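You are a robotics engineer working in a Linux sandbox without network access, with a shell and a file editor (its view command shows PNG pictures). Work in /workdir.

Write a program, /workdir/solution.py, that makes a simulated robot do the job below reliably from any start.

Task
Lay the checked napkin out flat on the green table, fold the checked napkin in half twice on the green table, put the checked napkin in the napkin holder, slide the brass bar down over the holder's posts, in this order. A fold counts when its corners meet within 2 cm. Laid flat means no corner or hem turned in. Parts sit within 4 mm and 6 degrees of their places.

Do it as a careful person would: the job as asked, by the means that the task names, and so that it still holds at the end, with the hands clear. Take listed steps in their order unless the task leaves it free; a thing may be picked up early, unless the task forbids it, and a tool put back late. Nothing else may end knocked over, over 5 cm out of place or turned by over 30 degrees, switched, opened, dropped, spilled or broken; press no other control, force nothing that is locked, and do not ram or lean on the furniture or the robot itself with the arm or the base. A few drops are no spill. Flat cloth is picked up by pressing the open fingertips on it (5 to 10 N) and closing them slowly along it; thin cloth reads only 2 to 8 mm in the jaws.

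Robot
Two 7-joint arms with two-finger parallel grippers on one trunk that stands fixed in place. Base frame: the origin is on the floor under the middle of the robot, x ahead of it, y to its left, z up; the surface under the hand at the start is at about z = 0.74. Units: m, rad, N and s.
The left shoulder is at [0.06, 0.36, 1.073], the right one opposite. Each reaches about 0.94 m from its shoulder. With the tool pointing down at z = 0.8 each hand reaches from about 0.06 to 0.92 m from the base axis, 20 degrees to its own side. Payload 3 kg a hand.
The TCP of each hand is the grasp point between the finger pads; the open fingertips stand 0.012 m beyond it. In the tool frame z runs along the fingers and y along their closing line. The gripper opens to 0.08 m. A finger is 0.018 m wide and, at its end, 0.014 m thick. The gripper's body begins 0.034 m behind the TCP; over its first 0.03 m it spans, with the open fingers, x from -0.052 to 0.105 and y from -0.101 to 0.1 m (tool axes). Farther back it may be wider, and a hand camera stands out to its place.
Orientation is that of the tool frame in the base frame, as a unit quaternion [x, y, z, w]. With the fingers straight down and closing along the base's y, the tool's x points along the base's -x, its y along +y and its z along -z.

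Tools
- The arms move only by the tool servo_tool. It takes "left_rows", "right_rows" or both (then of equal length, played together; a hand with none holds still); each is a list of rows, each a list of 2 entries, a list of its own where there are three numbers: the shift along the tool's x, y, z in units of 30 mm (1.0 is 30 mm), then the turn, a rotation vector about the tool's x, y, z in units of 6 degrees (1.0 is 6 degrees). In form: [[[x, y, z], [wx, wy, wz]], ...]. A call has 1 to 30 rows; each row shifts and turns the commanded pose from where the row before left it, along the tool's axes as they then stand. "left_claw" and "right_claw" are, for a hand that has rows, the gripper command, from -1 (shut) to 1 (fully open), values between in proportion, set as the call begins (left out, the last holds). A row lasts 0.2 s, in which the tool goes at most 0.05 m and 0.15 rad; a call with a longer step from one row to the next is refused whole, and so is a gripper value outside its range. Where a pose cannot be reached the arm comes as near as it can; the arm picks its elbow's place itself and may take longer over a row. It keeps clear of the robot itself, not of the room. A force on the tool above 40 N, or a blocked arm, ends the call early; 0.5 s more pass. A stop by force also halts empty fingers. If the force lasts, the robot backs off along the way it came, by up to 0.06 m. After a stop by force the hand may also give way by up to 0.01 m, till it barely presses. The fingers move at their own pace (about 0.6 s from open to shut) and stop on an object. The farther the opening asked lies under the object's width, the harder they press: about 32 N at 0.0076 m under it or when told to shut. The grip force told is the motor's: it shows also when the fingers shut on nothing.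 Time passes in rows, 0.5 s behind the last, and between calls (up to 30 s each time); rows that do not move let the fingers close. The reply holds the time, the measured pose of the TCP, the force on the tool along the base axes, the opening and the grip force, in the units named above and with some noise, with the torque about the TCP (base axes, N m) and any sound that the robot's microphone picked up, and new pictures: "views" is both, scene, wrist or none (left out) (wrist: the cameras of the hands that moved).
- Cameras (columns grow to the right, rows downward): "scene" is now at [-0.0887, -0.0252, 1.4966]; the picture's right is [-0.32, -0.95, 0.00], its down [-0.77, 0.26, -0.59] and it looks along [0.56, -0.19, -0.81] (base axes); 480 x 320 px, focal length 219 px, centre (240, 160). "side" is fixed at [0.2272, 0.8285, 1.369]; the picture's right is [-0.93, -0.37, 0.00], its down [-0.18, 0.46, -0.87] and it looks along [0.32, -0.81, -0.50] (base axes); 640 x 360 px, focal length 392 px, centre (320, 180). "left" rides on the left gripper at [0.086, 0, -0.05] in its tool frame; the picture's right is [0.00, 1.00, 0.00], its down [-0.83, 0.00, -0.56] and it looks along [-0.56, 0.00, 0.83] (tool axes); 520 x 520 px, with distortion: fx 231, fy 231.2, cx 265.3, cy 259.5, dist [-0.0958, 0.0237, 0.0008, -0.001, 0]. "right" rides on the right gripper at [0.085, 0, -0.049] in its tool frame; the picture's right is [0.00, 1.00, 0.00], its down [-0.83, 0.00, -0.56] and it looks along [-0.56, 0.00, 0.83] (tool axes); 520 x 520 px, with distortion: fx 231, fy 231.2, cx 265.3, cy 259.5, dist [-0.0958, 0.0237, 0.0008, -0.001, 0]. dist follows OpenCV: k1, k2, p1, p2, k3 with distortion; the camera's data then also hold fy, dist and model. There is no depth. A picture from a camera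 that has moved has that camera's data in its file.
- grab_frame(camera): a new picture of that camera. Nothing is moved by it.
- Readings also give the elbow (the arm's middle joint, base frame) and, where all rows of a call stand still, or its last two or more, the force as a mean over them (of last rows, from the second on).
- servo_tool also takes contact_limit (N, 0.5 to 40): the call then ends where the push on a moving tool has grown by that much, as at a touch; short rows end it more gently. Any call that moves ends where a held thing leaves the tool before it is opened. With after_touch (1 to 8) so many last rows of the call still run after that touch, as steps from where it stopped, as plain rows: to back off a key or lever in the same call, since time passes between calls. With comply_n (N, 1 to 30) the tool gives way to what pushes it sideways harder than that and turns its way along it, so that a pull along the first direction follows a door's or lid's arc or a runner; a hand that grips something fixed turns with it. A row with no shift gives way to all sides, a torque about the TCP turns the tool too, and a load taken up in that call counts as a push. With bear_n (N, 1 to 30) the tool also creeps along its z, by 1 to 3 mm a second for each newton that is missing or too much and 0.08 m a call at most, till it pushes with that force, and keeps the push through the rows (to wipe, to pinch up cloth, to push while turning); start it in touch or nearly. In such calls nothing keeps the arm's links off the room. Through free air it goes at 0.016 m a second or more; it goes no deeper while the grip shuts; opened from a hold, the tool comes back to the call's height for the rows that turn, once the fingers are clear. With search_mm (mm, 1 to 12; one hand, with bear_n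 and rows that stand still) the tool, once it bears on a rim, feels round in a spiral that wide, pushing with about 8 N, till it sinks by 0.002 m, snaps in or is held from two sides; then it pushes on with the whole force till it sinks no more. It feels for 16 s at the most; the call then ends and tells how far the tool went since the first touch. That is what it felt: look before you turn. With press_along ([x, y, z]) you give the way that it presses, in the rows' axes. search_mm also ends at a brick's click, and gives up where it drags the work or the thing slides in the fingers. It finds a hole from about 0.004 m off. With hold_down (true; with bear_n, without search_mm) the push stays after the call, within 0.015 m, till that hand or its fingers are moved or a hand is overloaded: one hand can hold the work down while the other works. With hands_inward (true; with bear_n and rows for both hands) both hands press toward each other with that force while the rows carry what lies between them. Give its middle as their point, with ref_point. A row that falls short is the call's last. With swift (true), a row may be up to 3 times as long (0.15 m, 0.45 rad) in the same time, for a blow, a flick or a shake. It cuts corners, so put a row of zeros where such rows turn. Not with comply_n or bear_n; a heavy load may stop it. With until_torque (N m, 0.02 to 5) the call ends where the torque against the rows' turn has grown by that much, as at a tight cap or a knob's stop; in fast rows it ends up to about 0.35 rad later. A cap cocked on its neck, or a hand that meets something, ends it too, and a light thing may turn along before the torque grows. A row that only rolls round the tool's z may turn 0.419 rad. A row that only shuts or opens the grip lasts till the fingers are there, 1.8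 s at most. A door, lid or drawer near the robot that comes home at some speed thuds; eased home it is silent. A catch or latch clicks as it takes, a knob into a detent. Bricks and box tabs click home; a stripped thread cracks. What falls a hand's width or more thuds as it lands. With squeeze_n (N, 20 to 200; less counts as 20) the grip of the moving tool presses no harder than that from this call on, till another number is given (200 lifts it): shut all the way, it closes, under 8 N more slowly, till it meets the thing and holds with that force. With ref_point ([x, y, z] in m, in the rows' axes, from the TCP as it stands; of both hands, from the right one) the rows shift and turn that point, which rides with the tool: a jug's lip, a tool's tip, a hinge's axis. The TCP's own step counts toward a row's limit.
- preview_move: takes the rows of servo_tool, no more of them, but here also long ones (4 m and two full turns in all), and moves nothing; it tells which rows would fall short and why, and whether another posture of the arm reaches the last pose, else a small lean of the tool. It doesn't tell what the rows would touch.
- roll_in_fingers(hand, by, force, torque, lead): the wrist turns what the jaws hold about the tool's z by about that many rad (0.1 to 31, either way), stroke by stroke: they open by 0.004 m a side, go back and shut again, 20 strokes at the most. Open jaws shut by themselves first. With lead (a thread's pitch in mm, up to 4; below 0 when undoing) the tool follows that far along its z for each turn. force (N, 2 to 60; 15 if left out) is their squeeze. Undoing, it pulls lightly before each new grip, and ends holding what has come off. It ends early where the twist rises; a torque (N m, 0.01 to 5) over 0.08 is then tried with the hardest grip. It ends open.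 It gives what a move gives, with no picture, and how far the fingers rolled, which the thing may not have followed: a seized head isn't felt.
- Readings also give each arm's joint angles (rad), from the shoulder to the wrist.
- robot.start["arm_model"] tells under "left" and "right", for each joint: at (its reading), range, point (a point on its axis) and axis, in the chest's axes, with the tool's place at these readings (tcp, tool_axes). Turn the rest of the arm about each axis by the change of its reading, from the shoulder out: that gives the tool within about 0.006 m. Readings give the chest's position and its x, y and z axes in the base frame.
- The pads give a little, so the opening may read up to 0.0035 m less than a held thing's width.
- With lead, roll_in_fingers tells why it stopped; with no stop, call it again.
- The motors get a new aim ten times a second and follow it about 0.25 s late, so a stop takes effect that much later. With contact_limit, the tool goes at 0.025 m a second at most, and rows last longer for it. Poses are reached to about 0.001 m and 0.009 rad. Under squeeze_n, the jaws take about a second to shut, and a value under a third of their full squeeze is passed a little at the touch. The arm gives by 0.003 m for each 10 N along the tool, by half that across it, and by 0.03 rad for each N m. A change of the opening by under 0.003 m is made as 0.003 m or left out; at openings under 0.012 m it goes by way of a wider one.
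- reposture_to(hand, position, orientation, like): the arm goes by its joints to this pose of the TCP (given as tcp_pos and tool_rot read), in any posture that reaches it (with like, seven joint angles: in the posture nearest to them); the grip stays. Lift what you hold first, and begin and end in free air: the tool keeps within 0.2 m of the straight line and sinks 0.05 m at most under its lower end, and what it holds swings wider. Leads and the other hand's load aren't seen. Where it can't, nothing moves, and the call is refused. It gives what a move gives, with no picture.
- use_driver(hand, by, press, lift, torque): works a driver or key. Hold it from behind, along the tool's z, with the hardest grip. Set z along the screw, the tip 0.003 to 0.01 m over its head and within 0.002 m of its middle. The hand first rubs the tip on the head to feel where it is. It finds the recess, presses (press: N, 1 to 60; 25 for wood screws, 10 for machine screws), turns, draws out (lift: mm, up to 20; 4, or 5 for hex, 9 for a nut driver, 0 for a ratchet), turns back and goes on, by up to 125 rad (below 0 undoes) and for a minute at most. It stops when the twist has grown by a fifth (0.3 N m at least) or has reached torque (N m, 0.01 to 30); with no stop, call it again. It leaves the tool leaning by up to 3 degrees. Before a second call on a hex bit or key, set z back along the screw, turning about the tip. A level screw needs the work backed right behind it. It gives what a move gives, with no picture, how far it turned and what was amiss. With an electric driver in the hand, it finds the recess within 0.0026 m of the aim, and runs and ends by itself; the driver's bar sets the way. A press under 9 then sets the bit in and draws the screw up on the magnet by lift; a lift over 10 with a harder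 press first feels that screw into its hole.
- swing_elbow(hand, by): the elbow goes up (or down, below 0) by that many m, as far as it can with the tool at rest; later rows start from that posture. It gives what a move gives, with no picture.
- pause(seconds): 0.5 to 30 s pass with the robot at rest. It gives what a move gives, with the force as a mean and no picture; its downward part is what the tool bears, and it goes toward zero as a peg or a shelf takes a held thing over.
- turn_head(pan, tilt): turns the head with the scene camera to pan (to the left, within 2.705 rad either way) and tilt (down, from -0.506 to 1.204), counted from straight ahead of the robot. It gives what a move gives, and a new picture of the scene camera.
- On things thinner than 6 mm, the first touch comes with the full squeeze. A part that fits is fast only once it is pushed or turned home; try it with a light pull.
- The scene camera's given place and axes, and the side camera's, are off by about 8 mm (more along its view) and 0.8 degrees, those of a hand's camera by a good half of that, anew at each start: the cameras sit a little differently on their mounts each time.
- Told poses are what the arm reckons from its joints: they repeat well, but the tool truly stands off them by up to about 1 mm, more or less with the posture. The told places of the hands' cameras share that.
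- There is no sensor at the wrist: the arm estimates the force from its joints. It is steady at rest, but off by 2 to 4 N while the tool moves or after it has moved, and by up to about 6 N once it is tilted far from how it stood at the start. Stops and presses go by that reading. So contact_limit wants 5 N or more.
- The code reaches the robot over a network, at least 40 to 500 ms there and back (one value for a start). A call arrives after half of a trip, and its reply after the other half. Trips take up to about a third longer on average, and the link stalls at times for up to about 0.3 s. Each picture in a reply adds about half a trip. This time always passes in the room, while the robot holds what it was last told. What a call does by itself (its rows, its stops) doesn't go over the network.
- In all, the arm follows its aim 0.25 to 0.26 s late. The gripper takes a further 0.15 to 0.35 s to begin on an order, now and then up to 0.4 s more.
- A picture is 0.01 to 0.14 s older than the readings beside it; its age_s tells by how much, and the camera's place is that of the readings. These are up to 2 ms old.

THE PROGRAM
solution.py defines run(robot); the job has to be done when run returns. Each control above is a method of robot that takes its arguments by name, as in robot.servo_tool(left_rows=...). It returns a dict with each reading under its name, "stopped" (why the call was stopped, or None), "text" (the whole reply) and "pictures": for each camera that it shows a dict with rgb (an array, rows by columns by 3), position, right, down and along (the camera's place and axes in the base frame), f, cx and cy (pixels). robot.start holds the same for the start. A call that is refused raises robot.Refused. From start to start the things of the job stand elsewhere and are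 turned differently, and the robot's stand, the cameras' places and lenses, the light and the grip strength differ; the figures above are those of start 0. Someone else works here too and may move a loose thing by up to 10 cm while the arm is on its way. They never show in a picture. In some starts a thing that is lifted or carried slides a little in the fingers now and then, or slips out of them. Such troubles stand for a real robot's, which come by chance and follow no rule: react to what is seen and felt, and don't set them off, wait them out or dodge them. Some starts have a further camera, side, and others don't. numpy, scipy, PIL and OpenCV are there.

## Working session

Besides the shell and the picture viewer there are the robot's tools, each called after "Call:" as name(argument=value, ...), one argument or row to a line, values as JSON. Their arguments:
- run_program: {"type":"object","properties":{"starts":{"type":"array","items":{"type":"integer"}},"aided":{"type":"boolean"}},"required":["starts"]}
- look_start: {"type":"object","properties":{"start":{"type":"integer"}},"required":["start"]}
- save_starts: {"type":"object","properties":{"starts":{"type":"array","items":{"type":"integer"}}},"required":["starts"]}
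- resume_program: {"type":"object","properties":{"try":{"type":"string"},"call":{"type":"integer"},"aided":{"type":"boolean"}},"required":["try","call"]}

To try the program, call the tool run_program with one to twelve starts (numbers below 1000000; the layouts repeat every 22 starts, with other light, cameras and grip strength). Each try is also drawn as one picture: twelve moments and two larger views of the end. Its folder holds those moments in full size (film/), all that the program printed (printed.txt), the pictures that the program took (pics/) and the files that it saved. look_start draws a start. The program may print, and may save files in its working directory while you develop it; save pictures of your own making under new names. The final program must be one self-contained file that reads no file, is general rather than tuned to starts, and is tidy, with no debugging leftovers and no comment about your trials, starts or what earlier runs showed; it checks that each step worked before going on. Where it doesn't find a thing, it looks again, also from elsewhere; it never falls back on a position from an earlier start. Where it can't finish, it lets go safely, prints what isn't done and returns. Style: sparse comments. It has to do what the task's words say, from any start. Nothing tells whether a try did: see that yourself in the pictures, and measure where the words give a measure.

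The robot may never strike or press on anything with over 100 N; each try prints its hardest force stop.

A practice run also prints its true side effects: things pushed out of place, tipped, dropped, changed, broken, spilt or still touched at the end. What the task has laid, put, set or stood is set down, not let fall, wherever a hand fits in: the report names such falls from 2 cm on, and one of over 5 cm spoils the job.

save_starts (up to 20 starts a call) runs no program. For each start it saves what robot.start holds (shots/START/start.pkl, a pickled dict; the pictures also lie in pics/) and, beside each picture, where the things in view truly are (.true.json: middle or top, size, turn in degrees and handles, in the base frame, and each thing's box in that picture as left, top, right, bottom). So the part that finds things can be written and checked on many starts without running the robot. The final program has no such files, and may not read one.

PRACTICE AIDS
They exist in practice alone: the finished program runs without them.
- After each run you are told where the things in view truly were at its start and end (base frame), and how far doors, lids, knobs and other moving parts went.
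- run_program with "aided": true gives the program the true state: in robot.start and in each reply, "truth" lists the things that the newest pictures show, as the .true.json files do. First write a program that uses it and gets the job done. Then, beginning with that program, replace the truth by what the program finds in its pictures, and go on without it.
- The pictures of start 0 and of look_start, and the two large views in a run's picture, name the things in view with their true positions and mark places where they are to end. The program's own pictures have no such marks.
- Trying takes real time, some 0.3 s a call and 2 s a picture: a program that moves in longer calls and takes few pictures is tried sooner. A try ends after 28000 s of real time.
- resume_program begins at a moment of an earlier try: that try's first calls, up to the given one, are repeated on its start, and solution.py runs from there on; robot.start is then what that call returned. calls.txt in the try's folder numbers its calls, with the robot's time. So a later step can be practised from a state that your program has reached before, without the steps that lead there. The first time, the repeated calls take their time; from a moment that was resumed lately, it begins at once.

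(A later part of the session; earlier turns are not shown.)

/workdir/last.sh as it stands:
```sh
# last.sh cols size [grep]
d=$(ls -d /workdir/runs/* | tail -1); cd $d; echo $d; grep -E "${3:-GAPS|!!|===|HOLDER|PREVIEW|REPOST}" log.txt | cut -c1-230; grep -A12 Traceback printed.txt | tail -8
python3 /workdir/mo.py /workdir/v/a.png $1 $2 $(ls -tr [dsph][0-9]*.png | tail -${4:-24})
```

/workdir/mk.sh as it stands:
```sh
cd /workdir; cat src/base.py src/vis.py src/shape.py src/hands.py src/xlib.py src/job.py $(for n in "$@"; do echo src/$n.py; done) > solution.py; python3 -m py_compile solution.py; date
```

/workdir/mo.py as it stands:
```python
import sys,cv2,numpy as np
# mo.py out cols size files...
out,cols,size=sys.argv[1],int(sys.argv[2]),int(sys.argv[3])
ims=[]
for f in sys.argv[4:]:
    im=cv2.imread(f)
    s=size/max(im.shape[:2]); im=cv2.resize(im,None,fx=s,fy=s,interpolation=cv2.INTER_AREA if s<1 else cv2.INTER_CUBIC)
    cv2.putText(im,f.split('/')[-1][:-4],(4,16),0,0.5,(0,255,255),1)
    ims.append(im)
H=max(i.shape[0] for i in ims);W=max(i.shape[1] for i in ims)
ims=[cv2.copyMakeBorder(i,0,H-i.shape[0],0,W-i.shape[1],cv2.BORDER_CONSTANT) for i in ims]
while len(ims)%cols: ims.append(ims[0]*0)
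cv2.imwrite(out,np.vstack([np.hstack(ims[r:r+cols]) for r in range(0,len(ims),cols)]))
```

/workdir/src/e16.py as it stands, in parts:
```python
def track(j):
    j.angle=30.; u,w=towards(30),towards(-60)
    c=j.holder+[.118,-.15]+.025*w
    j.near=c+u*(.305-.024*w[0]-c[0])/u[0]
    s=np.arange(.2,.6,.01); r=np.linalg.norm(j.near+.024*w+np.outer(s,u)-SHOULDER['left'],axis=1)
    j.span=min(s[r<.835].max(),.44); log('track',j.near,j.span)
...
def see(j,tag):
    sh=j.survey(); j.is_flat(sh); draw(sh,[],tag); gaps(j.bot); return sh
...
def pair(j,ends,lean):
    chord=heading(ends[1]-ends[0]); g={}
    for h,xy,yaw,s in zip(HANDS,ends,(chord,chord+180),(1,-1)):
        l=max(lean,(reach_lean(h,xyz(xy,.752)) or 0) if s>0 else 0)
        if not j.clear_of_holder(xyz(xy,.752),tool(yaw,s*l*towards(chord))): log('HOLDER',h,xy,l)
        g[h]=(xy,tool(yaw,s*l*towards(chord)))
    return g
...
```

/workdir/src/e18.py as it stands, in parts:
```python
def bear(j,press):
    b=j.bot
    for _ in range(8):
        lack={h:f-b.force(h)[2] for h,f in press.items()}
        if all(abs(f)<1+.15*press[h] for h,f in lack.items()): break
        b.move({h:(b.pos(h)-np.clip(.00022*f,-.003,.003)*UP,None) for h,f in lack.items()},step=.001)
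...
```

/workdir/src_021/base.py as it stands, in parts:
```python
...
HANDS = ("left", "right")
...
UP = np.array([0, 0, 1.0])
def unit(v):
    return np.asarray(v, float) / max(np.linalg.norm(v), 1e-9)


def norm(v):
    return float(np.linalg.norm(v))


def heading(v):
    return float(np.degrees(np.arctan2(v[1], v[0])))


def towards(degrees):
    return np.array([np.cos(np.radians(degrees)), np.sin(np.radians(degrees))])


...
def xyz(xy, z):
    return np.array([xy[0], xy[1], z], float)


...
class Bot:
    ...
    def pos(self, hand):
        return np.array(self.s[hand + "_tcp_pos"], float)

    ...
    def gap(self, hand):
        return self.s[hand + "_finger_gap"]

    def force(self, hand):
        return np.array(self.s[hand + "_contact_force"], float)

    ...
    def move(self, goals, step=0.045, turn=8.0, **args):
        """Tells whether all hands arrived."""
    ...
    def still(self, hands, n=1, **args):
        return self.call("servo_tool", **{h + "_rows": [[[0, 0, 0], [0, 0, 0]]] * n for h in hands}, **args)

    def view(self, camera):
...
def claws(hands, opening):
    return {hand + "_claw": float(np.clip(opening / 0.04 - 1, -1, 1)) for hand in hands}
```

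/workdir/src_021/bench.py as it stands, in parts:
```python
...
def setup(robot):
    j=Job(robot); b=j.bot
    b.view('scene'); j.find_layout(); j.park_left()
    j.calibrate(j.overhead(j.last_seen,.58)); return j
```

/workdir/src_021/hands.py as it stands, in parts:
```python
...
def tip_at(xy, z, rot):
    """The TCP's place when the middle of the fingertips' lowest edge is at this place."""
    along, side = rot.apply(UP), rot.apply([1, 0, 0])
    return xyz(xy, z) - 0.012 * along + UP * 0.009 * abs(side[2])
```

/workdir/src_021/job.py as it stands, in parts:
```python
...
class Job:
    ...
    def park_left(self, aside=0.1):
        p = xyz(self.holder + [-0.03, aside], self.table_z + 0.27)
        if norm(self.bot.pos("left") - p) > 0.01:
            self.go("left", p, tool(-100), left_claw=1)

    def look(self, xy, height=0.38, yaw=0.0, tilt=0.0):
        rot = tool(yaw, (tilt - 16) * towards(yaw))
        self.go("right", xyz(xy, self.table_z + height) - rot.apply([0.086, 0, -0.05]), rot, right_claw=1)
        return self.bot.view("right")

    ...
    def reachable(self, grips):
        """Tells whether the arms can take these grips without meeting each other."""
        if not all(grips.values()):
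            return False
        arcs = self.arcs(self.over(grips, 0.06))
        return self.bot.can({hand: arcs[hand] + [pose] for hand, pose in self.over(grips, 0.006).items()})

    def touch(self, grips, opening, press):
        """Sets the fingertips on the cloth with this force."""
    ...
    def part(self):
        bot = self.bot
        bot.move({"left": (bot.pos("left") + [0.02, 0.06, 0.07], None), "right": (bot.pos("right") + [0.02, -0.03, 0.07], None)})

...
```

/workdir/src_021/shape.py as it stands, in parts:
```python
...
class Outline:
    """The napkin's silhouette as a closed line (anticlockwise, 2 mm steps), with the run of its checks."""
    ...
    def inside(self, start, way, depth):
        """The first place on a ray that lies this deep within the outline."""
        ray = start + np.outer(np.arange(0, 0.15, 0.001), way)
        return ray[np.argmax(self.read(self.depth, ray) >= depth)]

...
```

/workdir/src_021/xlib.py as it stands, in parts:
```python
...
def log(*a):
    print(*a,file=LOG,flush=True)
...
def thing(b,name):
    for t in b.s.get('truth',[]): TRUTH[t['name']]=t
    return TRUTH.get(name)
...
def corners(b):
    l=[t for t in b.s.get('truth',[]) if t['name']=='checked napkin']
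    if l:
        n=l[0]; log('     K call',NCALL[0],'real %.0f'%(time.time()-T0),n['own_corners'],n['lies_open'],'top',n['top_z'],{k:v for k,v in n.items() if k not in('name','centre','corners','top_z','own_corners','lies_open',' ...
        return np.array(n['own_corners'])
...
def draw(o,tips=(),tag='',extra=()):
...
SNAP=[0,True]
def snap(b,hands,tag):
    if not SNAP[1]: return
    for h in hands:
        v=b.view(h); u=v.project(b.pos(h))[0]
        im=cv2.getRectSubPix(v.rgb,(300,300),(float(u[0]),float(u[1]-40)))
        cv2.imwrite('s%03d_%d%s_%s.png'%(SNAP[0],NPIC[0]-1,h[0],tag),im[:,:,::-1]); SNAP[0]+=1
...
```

View /workdir/v/a.png

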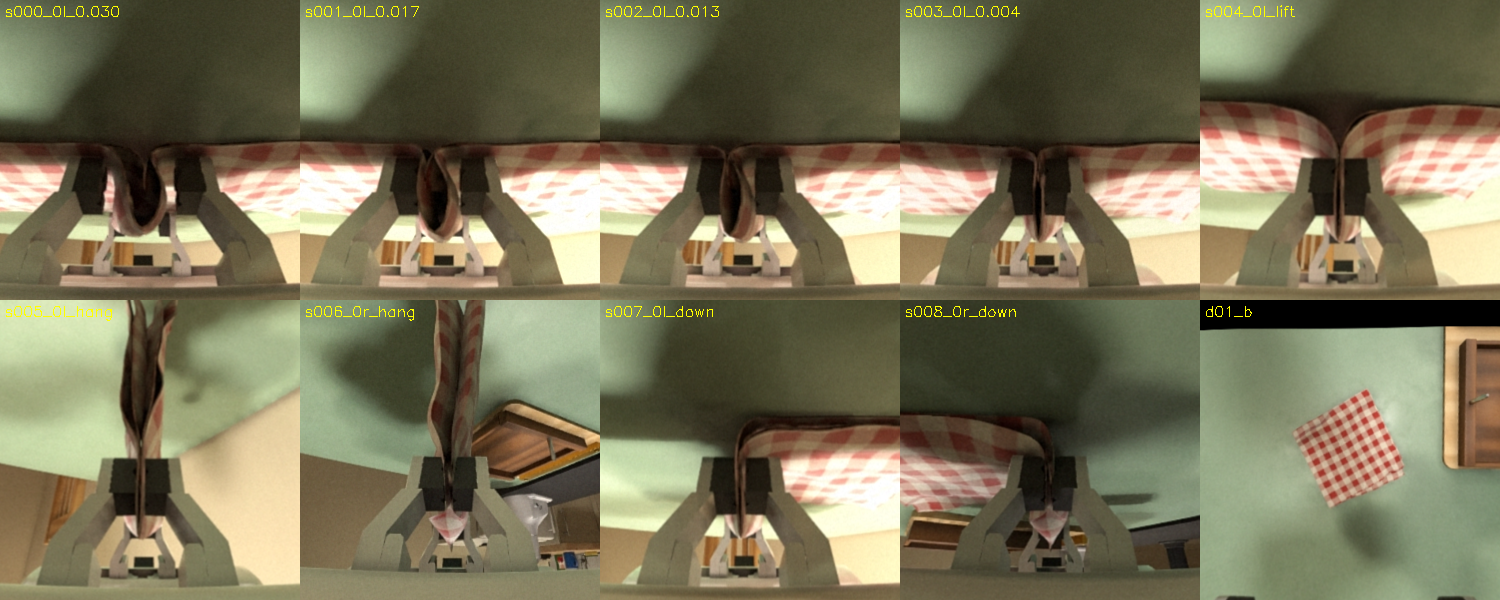

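```bash
cd /workdir && tail -1 runs/038_start2/calls.txt; grep "K call" runs/038_start2/log.txt | cut -c1-150; cat >> src/e18.py <<'E'
def rigid(j,stations):
    b=j.bot
    tips=[b.pos(h)+b.rot(h).apply(.012*UP) for h in HANDS]; d=(tips[1]-tips[0])[:2]; ways={h:[] for h in HANDS}
    for xy,z,c in stations:
        for h,s in zip(HANDS,(-.5,.5)):
            rot=Rot.from_euler('z',c-heading(d),degrees=True)*b.rot(h); ways[h].append((tip_at(xy+s*norm(d)*towards(c),.74+z,rot),rot))
    return ways
def all4(b,tag,a=30):
    b.view('right'); n=thing(b,'checked napkin'); k=np.array(n['own_corners']); u=np.c_[[towards(a),towards(a-90),[0,0]],UP]
    log('   ALL4',tag,*[(u@(k[i]-k[1])*1000).round() for i in (0,2,3)],'max %.0f'%(1000*max(norm((p-q)[:2]) for p in k for q in k)),'top',n['top_z'],*['| F%.0f g%.4f %.0f'%(b.force(h)[2],b.gap(h),b.s[h+'_grip_force']) for h in HANDS])
def stow(j,sh,over=.034,out=.004,press=dict(left=12,right=10)):
    b=j.bot; c=j.corners(sh); along=unit(c[1]-c[0]); inward=towards(heading(along)+90); opening=over+out
    ends=[sh.inside(p-.03*inward,inward,0)+(opening/2-out)*inward for p in (c[0]+.02*along,c[1]-.014*along)]
    g=pair(j,ends,17); log('=== STOW',j.reachable(g),ends,norm(ends[1]-ends[0]))
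    j.touch(g,opening,5); bear(j,press); all4(b,'bear'); snap(b,HANDS,'bear')
    last=opening
    for o in np.r_[np.arange(opening-.008,.011,-.008),0]:
        d=(last-max(o,.004))/2; last=o
        b.move({h:[(b.pos(h)-xyz(s*d*inward,0),None) for s in (.3,.7,1,1)] for h in HANDS},**claws(HANDS,o)); all4(b,'%.3f'%o)
        if .011<o<.025: snap(b,['left'],'%.3f'%o)
    snap(b,HANDS,'shut')
    m=(ends[0]+ends[1])/2
    b.move(rigid(j,[(m+.02*inward,.03,heading(along)),(m+.12*inward,.17,heading(along)),(m+.12*inward,.27,heading(along)),(j.holder+[.1,0],.27,-90)]),step=.025); all4(b,'over',0); snap(b,HANDS,'over')
    at=lambda x,z:(j.holder+[x,0],z+.016,-90)
    b.move(rigid(j,[at(.1,.165),at(.085,.145),at(.04,.11),at(-.03,.055),at(-.055,.03),at(-.072,.016)]),step=.02); all4(b,'laid',0); snap(b,HANDS,'down')
    b.still(HANDS,2,**claws(HANDS,.025))
    b.move({h:(b.pos(h)+.08*UP,None) for h in HANDS},step=.02); j.part(); j.park_left(.4)
    v=j.look(j.holder,.3,yaw=0); corners(b); all4(b,'end',0); draw(Outline(v,j.holder,.76),[],'in')
E
cat > src/e17.py <<'E'
def run(robot):
    j=setup(robot); b=j.bot; track(j); SNAP[1]=False
    sh=see(j,'pre'); SNAP[1]=True
    stow(j,sh)
E
sh mk.sh bench e16 e18 e17
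python3 - <<'E'
import cv2
a=cv2.imread('/workdir/runs/029_start2/d00_pre.png'); cv2.imwrite('/workdir/v/b.png',cv2.resize(a[30:350,30:350],None,fx=3,fy=3,interpolation=cv2.INTER_CUBIC))
E
```

```text
338 654.2 s grab_frame
     K call 7 real 10 [[0.376, -0.36, 0.741], [0.382, -0.355, 0.741], [0.665, -0.192, 0.741], [0.658, -0.193, 0.752]] 0.5 top 0.754 
     K call 53 real 151 [[0.542, -0.246, 0.741], [0.551, -0.247, 0.741], [0.572, -0.242, 0.741], [0.555, -0.245, 0.755]] 0.27 top 0.763 
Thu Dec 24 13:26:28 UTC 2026
```

View /workdir/v/b.png

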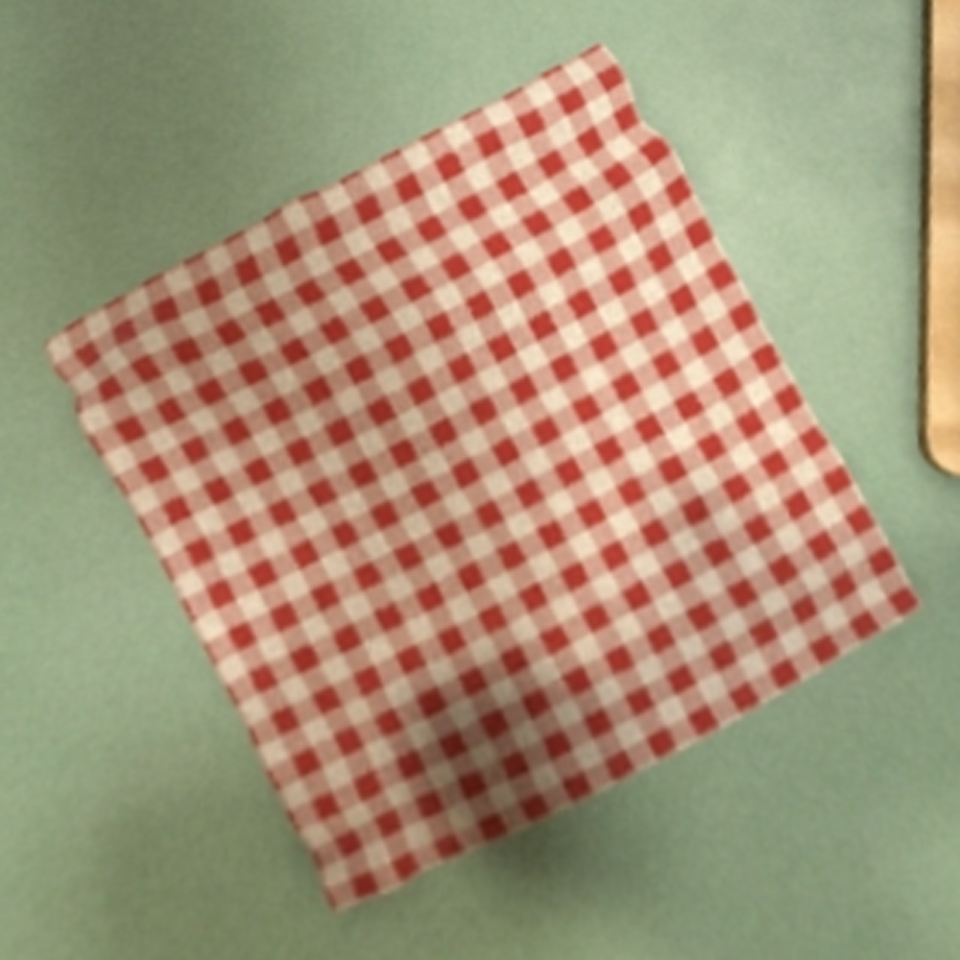

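Call:
resume_program(
  try="038_start2",
  call=338,
  aided=true,
)

```text
start 2: the program ran to its end; ended at 728 s after 48 calls; force stops 0; side effects: none; picture: runs/039_start2/film.png
truly, at the start (base frame, m): checked napkin middle [0.547, -0.731, 0.76], its own corners [[0.65, -0.701, 0.741], [0.567, -0.777, 0.741], [0.573, -0.781, 0.778], [0.492, -0.62, 0.741]], 26% lying open; green table top [0.596, -0.3, 0.74], turned -90.0 degrees; napkin holder top [0.442, -0.02, 0.756], turned -90.0 degrees; brass bar middle [0.277, -0.02, 0.757], turned -90.0 degrees; napkin holder middle [0.442, -0.02, 0.784], turned -90.0 degrees; slim maple board middle [0.405, -0.02, 0.745], turned -90.0 degrees
truly, at the end (base frame, m): checked napkin middle [0.439, -0.032, 0.768], its own corners [[0.492, 0.072, 0.759], [0.546, -0.006, 0.757], [0.524, -0.034, 0.771], [0.504, 0.042, 0.768]], 28% lying open; green table top [0.596, -0.3, 0.74], turned -90.0 degrees; napkin holder top [0.442, -0.02, 0.756], turned -90.0 degrees; brass bar middle [0.277, -0.02, 0.757], turned -90.0 degrees; napkin holder middle [0.442, -0.02, 0.784], turned -90.0 degrees; slim maple board middle [0.405, -0.02, 0.745], turned -90.0 degrees
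```

```bash
cd /workdir && sh last.sh 6 260 'ALL4|!!|===|HOLD|PREV' 12
```

```text
/workdir/runs/039_start2
=== STOW True [array([ 0.432, -0.324]), array([ 0.494, -0.437])] 0.12835463849851295
   ALL4 bear [-7. -5.  0.] [21.  6.  0.] [ 4.  0. 14.] max 30 top 0.762 | F10 g0.0381 0 | F9 g0.0374 0
   ALL4 0.030 [-7. -6.  0.] [19.  4.  0.] [ 2. -1. 14.] max 27 top 0.763 | F10 g0.0297 0 | F10 g0.0311 0
   ALL4 0.022 [-7. -6.  0.] [18.  6.  0.] [ 1.  1. 14.] max 27 top 0.765 | F10 g0.0220 1 | F8 g0.0203 1
   ALL4 0.014 [-5. -7.  0.] [14.  8.  0.] [-5.  2. 15.] max 24 top 0.766 | F10 g0.0140 8 | F8 g0.0136 0
   ALL4 0.000 [-2. -6.  0.] [11. 10. -1.] [-7.  3. 14.] max 21 top 0.767 | F11 g0.0101 41 | F8 g0.0035 15
   ALL4 over [ 27. -64.  46.] [ 8. 18. 20.] [ 46. -50.  72.] max 84 top 1.028 | F2 g0.0095 38 | F1 g0.0032 14
   ALL4 laid [-55. -79.   2.] [-23.  28.  16.] [-44. -49.  15.] max 112 top 0.795 | F3 g0.0095 38 | F2 g0.0032 14
   ALL4 end [-54. -78.   2.] [-22.  28.  14.] [-42. -48.  11.] max 111 top 0.792 | F2 g0.0794 0 | F2 g0.0801 0
```

View /workdir/v/a.png

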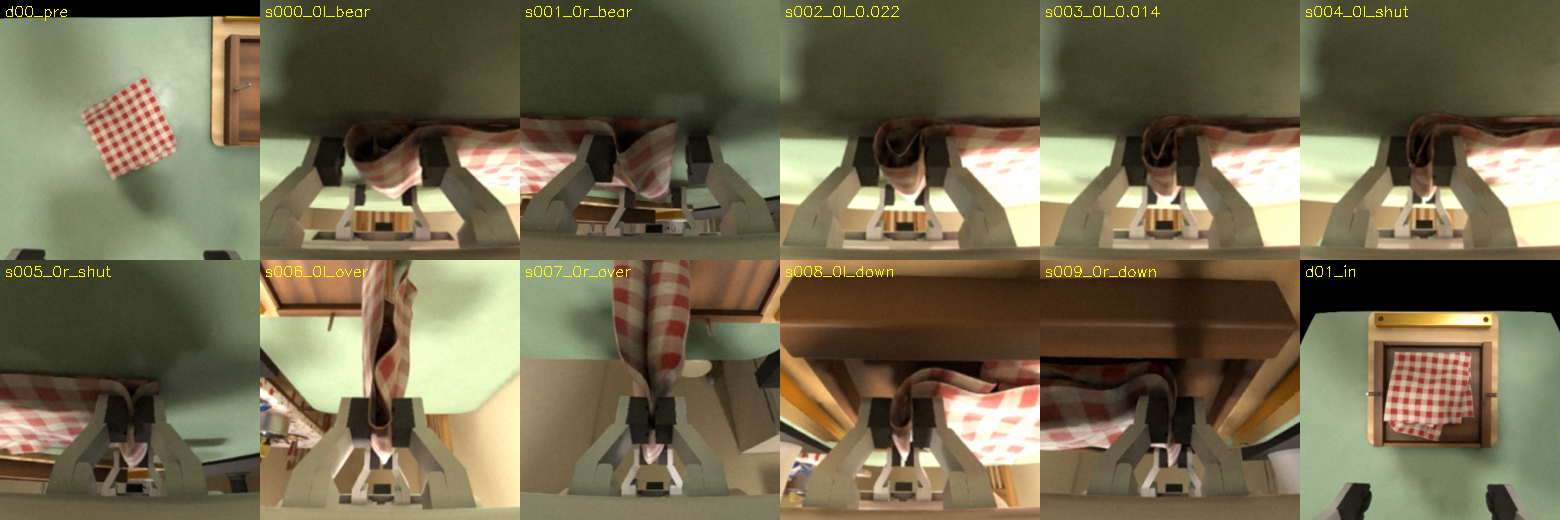

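```bash
cd /workdir && ls runs/039_start2/film | head -20; python3 - <<'E'
import cv2,glob,numpy as np
fs=sorted(glob.glob('/workdir/runs/039_start2/film/*'))
print([cv2.imread(f).shape for f in fs][:3],cv2.imread('/workdir/start0/pics/000_side.png').shape)
a=cv2.imread('/workdir/start0/pics/000_side.png'); b=cv2.imread(fs[9])
cv2.imwrite('/workdir/v/a.png',np.vstack([cv2.resize(a,(960,540),interpolation=cv2.INTER_CUBIC),cv2.resize(b,(960,int(960*b.shape[0]/b.shape[1])),interpolation=cv2.INTER_CUBIC)]))
E
```

```text
00_575s.png
01_605s.png
02_605s.png
03_639s.png
04_639s.png
05_655s.png
06_655s.png
07_689s.png
08_689s.png
09_727s.png
10_727s.png
11_728s.png
[(400, 640, 3), (400, 640, 3), (400, 640, 3)] (360, 640, 3)
```

View /workdir/v/a.png

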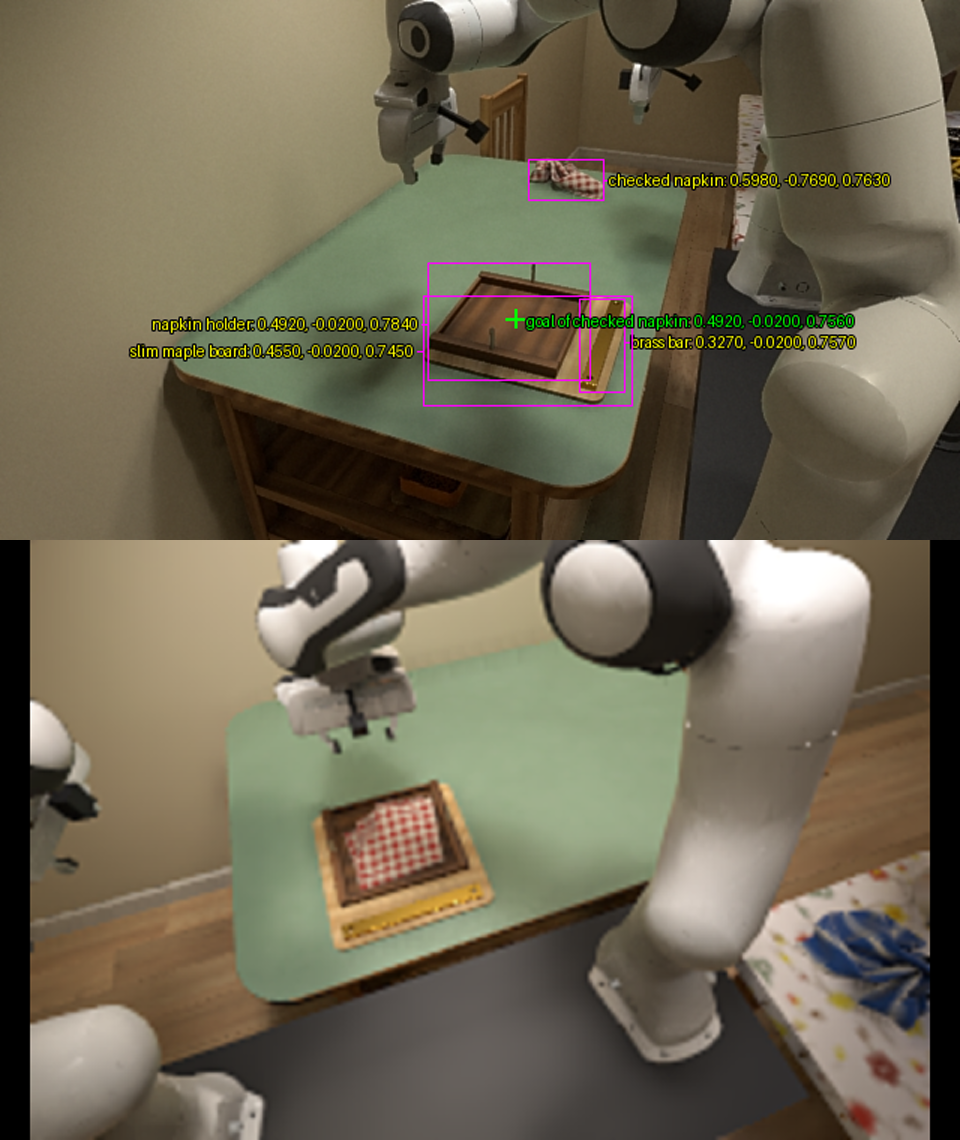

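```bash
cd /workdir && cat >> src/e18.py <<'E'
def stow(j,sh,stub=.014,opening=.06,press=dict(left=16,right=12)):
    b=j.bot; c=j.corners(sh); along=unit(c[1]-c[0]); inward=towards(heading(along)+90)
    ends=[sh.inside(p-.03*inward,inward,0)+(opening/2+stub)*inward for p in (c[0]+.022*along,c[1]-.014*along)]
    g=pair(j,ends,17); log('=== STOW',j.reachable(g),ends,norm(ends[1]-ends[0]))
    j.touch(g,opening,5); bear(j,press); all4(b,'bear'); snap(b,HANDS,'bear')
    for o in (.05,.04,.03,.024,.018,.013,0):
        b.still(HANDS,1,**claws(HANDS,o))
        if o in(.03,.018,0): all4(b,'%.3f'%o); snap(b,['left'],'%.3f'%o)
    m=(ends[0]+ends[1])/2
    b.move(rigid(j,[(m+.01*inward,.03,heading(along)),(m+.06*inward,.11,heading(along)),(m+.06*inward,.2,heading(along)),(j.holder+[.07,0],.2,-90)]),step=.025); all4(b,'over',0); snap(b,HANDS,'over')
    at=lambda x,z:(j.holder+[x,0],z+.016,-90)
    b.move(rigid(j,[at(.07,.105),at(.05,.08),at(-.02,.045),at(-.052,.025)]),step=.015); all4(b,'laid',0); snap(b,HANDS,'laid')
    b.move(rigid(j,[at(-.04,.012),at(-.036,.007)]),step=.005); bear(j,dict(left=7,right=7)); all4(b,'down',0); snap(b,HANDS,'down')
    for o in (.015,.03,.045,.06,.068): b.still(HANDS,1,**claws(HANDS,o))
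    all4(b,'open',0); snap(b,HANDS,'open')
    b.move({h:(b.pos(h)+.08*UP,None) for h in HANDS},step=.02); j.part(); j.park_left(.4)
    v=j.look(j.holder,.3,yaw=0); corners(b); all4(b,'end',0); draw(Outline(v,j.holder,.76,(.4,.4)),[],'in')
E
sh mk.sh bench e16 e18 e17
```

```text
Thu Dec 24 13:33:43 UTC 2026
```

Call:
resume_program(
  try="038_start2",
  call=338,
  aided=true,
)

```text
start 2: the program ran to its end; ended at 749 s after 63 calls; force stops 0; side effects: none; picture: runs/040_start2/film.png
truly, at the start (base frame, m): checked napkin middle [0.547, -0.731, 0.76], its own corners [[0.65, -0.701, 0.741], [0.567, -0.777, 0.741], [0.573, -0.781, 0.778], [0.492, -0.62, 0.741]], 26% lying open; green table top [0.596, -0.3, 0.74], turned -90.0 degrees; napkin holder top [0.442, -0.02, 0.756], turned -90.0 degrees; brass bar middle [0.277, -0.02, 0.757], turned -90.0 degrees; napkin holder middle [0.442, -0.02, 0.784], turned -90.0 degrees; slim maple board middle [0.405, -0.02, 0.745], turned -90.0 degrees
truly, at the end (base frame, m): checked napkin middle [0.451, -0.02, 0.768], its own corners [[0.484, 0.019, 0.77], [0.493, 0.019, 0.757], [0.516, 0.059, 0.757], [0.502, 0.066, 0.763]], 20% lying open; green table top [0.596, -0.3, 0.74], turned -90.0 degrees; napkin holder top [0.442, -0.02, 0.756], turned -90.0 degrees; brass bar middle [0.277, -0.02, 0.757], turned -90.0 degrees; napkin holder middle [0.442, -0.02, 0.784], turned -90.0 degrees; slim maple board middle [0.405, -0.02, 0.745], turned -90.0 degrees
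```

```bash
cd /workdir && sh last.sh 7 225 'ALL4|!!|===|HOLD|PREV' 14
```

```text
/workdir/runs/040_start2
=== STOW True [array([ 0.458, -0.311]), array([ 0.52 , -0.423])] 0.12832967738607556
   ALL4 bear [-7. -6.  0.] [21.  5.  0.] [ 6. -0. 14.] max 30 top 0.763 | F14 g0.0595 0 | F11 g0.0602 1
   ALL4 0.030 [-7. -6.  0.] [19.  5.  0.] [-2. -0. 14.] max 28 top 0.767 | F12 g0.0283 2 | F10 g0.0290 3
   ALL4 0.018 [-7. -6.  0.] [10.  0.  0.] [-13.  -4.  15.] max 23 top 0.771 | F12 g0.0164 3 | F10 g0.0178 1
   ALL4 0.000 [-6. -6.  0.] [ 8. -2.  0.] [-17.  -5.  14.] max 25 top 0.765 | F13 g0.0073 23 | F12 g0.0042 9
   ALL4 over [ 10. -13.   0.] [ 33. -47.  58.] [ 51. -49.  85.] max 71 top 0.957 | F3 g0.0035 7 | F2 g0.0042 8
   ALL4 laid [-13.  -3.  14.] [  5. -45.   0.] [-16. -55.   9.] max 57 top 0.803 | F2 g0.0035 7 | F1 g0.0042 8
   ALL4 down [-13.  -0.  15.] [ 16. -36.   0.] [  2. -47.  13.] max 49 top 0.791 | F5 g0.0038 9 | F5 g0.0042 8
   ALL4 open [-8. -0. 13.] [ 23. -40.   0.] [ 10. -47.   5.] max 51 top 0.795 | F2 g0.0679 0 | F3 g0.0683 0
   ALL4 end [-9. -0. 13.] [ 23. -40.   0.] [  9. -47.   6.] max 51 top 0.794 | F4 g0.0798 0 | F2 g0.0801 0
```

View /workdir/v/a.png

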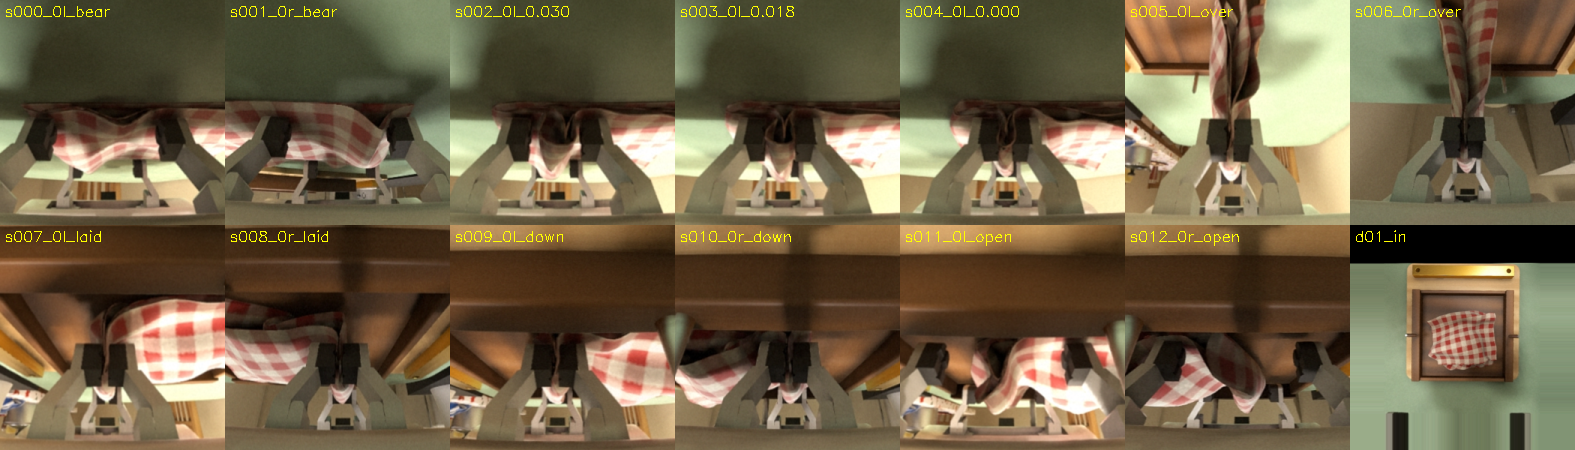

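```bash
cd /workdir && ls src && wc -l src/*.py && cat mk.sh && cat last.sh && cat src/base.py
```

```text
base.py
bench.py
e1.py
e10.py
e11.py
e12.py
e13.py
e14.py
e15.py
e16.py
e17.py
e18.py
e2.py
e3.py
e4.py
e5.py
e6.py
e7.py
e8.py
e9.py
hands.py
job.py
shape.py
vis.py
xlib.py
  150 src/base.py
   25 src/bench.py
   21 src/e1.py
   38 src/e10.py
   31 src/e11.py
   22 src/e12.py
   20 src/e13.py
   41 src/e14.py
   51 src/e15.py
   97 src/e16.py
    4 src/e17.py
  143 src/e18.py
   27 src/e2.py
   44 src/e3.py
   36 src/e4.py
    2 src/e5.py
   11 src/e6.py
   24 src/e7.py
   15 src/e8.py
   11 src/e9.py
   43 src/hands.py
  470 src/job.py
  104 src/shape.py
  110 src/vis.py
   46 src/xlib.py
 1586 total
cd /workdir; cat src/base.py src/vis.py src/shape.py src/hands.py src/xlib.py src/job.py $(for n in "$@"; do echo src/$n.py; done) > solution.py; python3 -m py_compile solution.py; date
# last.sh cols size [grep]
d=$(ls -d /workdir/runs/* | tail -1); cd $d; echo $d; grep -E "${3:-GAPS|!!|===|HOLDER|PREVIEW|REPOST}" log.txt | cut -c1-230; grep -A12 Traceback printed.txt | tail -8
python3 /workdir/mo.py /workdir/v/a.png $1 $2 $(ls -tr [dsph][0-9]*.png | tail -${4:-24})
import numpy as np
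import cv2
from scipy import ndimage, optimize
from scipy.spatial.transform import Rotation as Rot

HANDS = ("left", "right")
SHOULDER = {"left": np.array([0.06, 0.36]), "right": np.array([0.06, -0.36])}
WRIST_MIDDLE = {"left": -45.0, "right": 45.0}
DOWN = Rot.from_quat([0, 1, 0, 0])
UP = np.array([0, 0, 1.0])


def unit(v):
    return np.asarray(v, float) / max(np.linalg.norm(v), 1e-9)


def norm(v):
    return float(np.linalg.norm(v))


def heading(v):
    return float(np.degrees(np.arctan2(v[1], v[0])))


def towards(degrees):
    return np.array([np.cos(np.radians(degrees)), np.sin(np.radians(degrees))])


def wrap(degrees, period=360):
    return (degrees + period / 2) % period - period / 2


def xyz(xy, z):
    return np.array([xy[0], xy[1], z], float)


def tool(yaw=0.0, lean=(0, 0)):
    """Fingers down and turned by yaw, then their tips leant along the level vector lean (degrees)."""
    return Rot.from_rotvec([lean[1], -lean[0], 0], degrees=True) * Rot.from_euler("z", yaw, degrees=True) * DOWN


def yaw_lean(rot):
    z = rot.apply(UP)
    lean = unit(z[:2]) * np.degrees(np.arccos(np.clip(-z[2], -1, 1)))
    upright = Rot.from_rotvec([-lean[1], lean[0], 0], degrees=True) * rot
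    return heading(-upright.apply([1, 0, 0])), lean


def wrist_yaw(hand, xy, yaw):
    """The value of yaw, modulo 360, that lies within the last joint's travel at this place."""
    middle = heading(xy[:2] - SHOULDER[hand]) + WRIST_MIDDLE[hand]
    return middle + wrap(yaw - middle)


class Bot:
    def __init__(self, robot):
        self.robot = robot
        self.s = dict(robot.start)
        self.mount = {hand: np.zeros(3) for hand in HANDS}

    def call(self, name, **args):
        reply = getattr(self.robot, name)(**args)
        self.s.update(reply)
        return reply

    def pos(self, hand):
        return np.array(self.s[hand + "_tcp_pos"], float)

    def rot(self, hand):
        return Rot.from_quat(self.s[hand + "_tool_rot"])

    def gap(self, hand):
        return self.s[hand + "_finger_gap"]

    def force(self, hand):
        return np.array(self.s[hand + "_contact_force"], float)

    def rows(self, hand, poses, scale=1):
        p, r = self.pos(hand), self.rot(hand)
        rows = []
        for q, s in poses:
            shift, turn = r.inv().apply(q - p), (r.inv() * s).as_rotvec()
            shift *= min(1, 0.0495 * scale / max(norm(shift), 1e-9))
            turn *= min(1, 0.148 * scale / max(norm(turn), 1e-9))
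            rows.append([(shift / 0.03).tolist(), (turn / np.radians(6)).tolist()])
            p, r = p + r.apply(shift), r * Rot.from_rotvec(turn)
        return rows

    def paths(self, goals, step, turn):
        """Poses, equally many for each hand, through its list of (position, rotation), where None keeps what was."""
        legs = {}
        for hand, way in goals.items():
            p, r = self.pos(hand), self.rot(hand)
            legs[hand] = []
            for q, s in way if isinstance(way, list) else [way]:
                q, s = p if q is None else np.array(q, float), r if s is None else s
                (yaw0, lean0), (yaw1, lean1) = yaw_lean(r), yaw_lean(s)
                spin = wrist_yaw(hand, q, yaw1) - wrist_yaw(hand, p, yaw0)
                legs[hand].append((np.r_[p, yaw0, lean0], np.r_[q - p, spin, lean1 - lean0]))
                p, r = q, s
        paths = {hand: [] for hand in goals}
        for leg in zip(*legs.values()):
            n = int(np.ceil(max(max(norm(d[:3]) / step, norm(d[3:]) / turn, 1) for _, d in leg)))
            for hand, (a, d) in zip(goals, leg):
                paths[hand] += [(v[:3], tool(v[3], v[4:])) for v in a + np.outer(np.arange(1, n + 1) / n, d)]
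        return paths

    def move(self, goals, step=0.045, turn=8.0, **args):
        """Tells whether all hands arrived."""
        paths = self.paths(goals, step, turn)
        for i in range(0, max(map(len, paths.values())), 30):
            reply = self.call("servo_tool", **{h + "_rows": self.rows(h, p[i:i + 30]) for h, p in paths.items()}, **args)
            if reply["stopped"] or any(norm(self.pos(h) - p[i:i + 30][-1][0]) > 0.015 for h, p in paths.items()):
                return False
        return True

    def can(self, goals):
        """Tells, without moving, whether all hands would arrive."""
        rows = {hand + "_rows": self.rows(hand, path[:30], 20) for hand, path in self.paths(goals, 0.15, 30).items()}
        try:
            reply = self.robot.preview_move(**rows)
        except self.robot.Refused:
            return False
        if "fall short" in reply["text"]: log('   PREVIEW', reply["text"][:200])
        return "fall short" not in reply["text"]

    def reposture(self, hand, p, rot):
        """Goes to this pose by the joints, with the elbow up."""
        out, sense = heading(p[:2] - SHOULDER[hand]), 1 if hand == "right" else -1
        like = np.radians([sense * out, 0, 0, 115, 0, 65, sense * (out - wrist_yaw(hand, p, yaw_lean(rot)[0]))])
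        try:
            self.call("reposture_to", hand=hand, position=list(p), orientation=rot.as_quat().tolist(), like=like.tolist())
        except self.robot.Refused:
            return False
        return True

    def still(self, hands, n=1, **args):
        return self.call("servo_tool", **{h + "_rows": [[[0, 0, 0], [0, 0, 0]]] * n for h in hands}, **args)

    def view(self, camera):
        pic = self.call("grab_frame", camera=camera)["pictures"][camera]
        if camera in HANDS:
            view = View(pic, self.pos(camera), self.rot(camera), self.gap(camera))
            view.p += self.rot(camera).apply(self.mount[camera])
            return view
        return View(pic)


def claws(hands, opening):
    return {hand + "_claw": float(np.clip(opening / 0.04 - 1, -1, 1)) for hand in hands}
```

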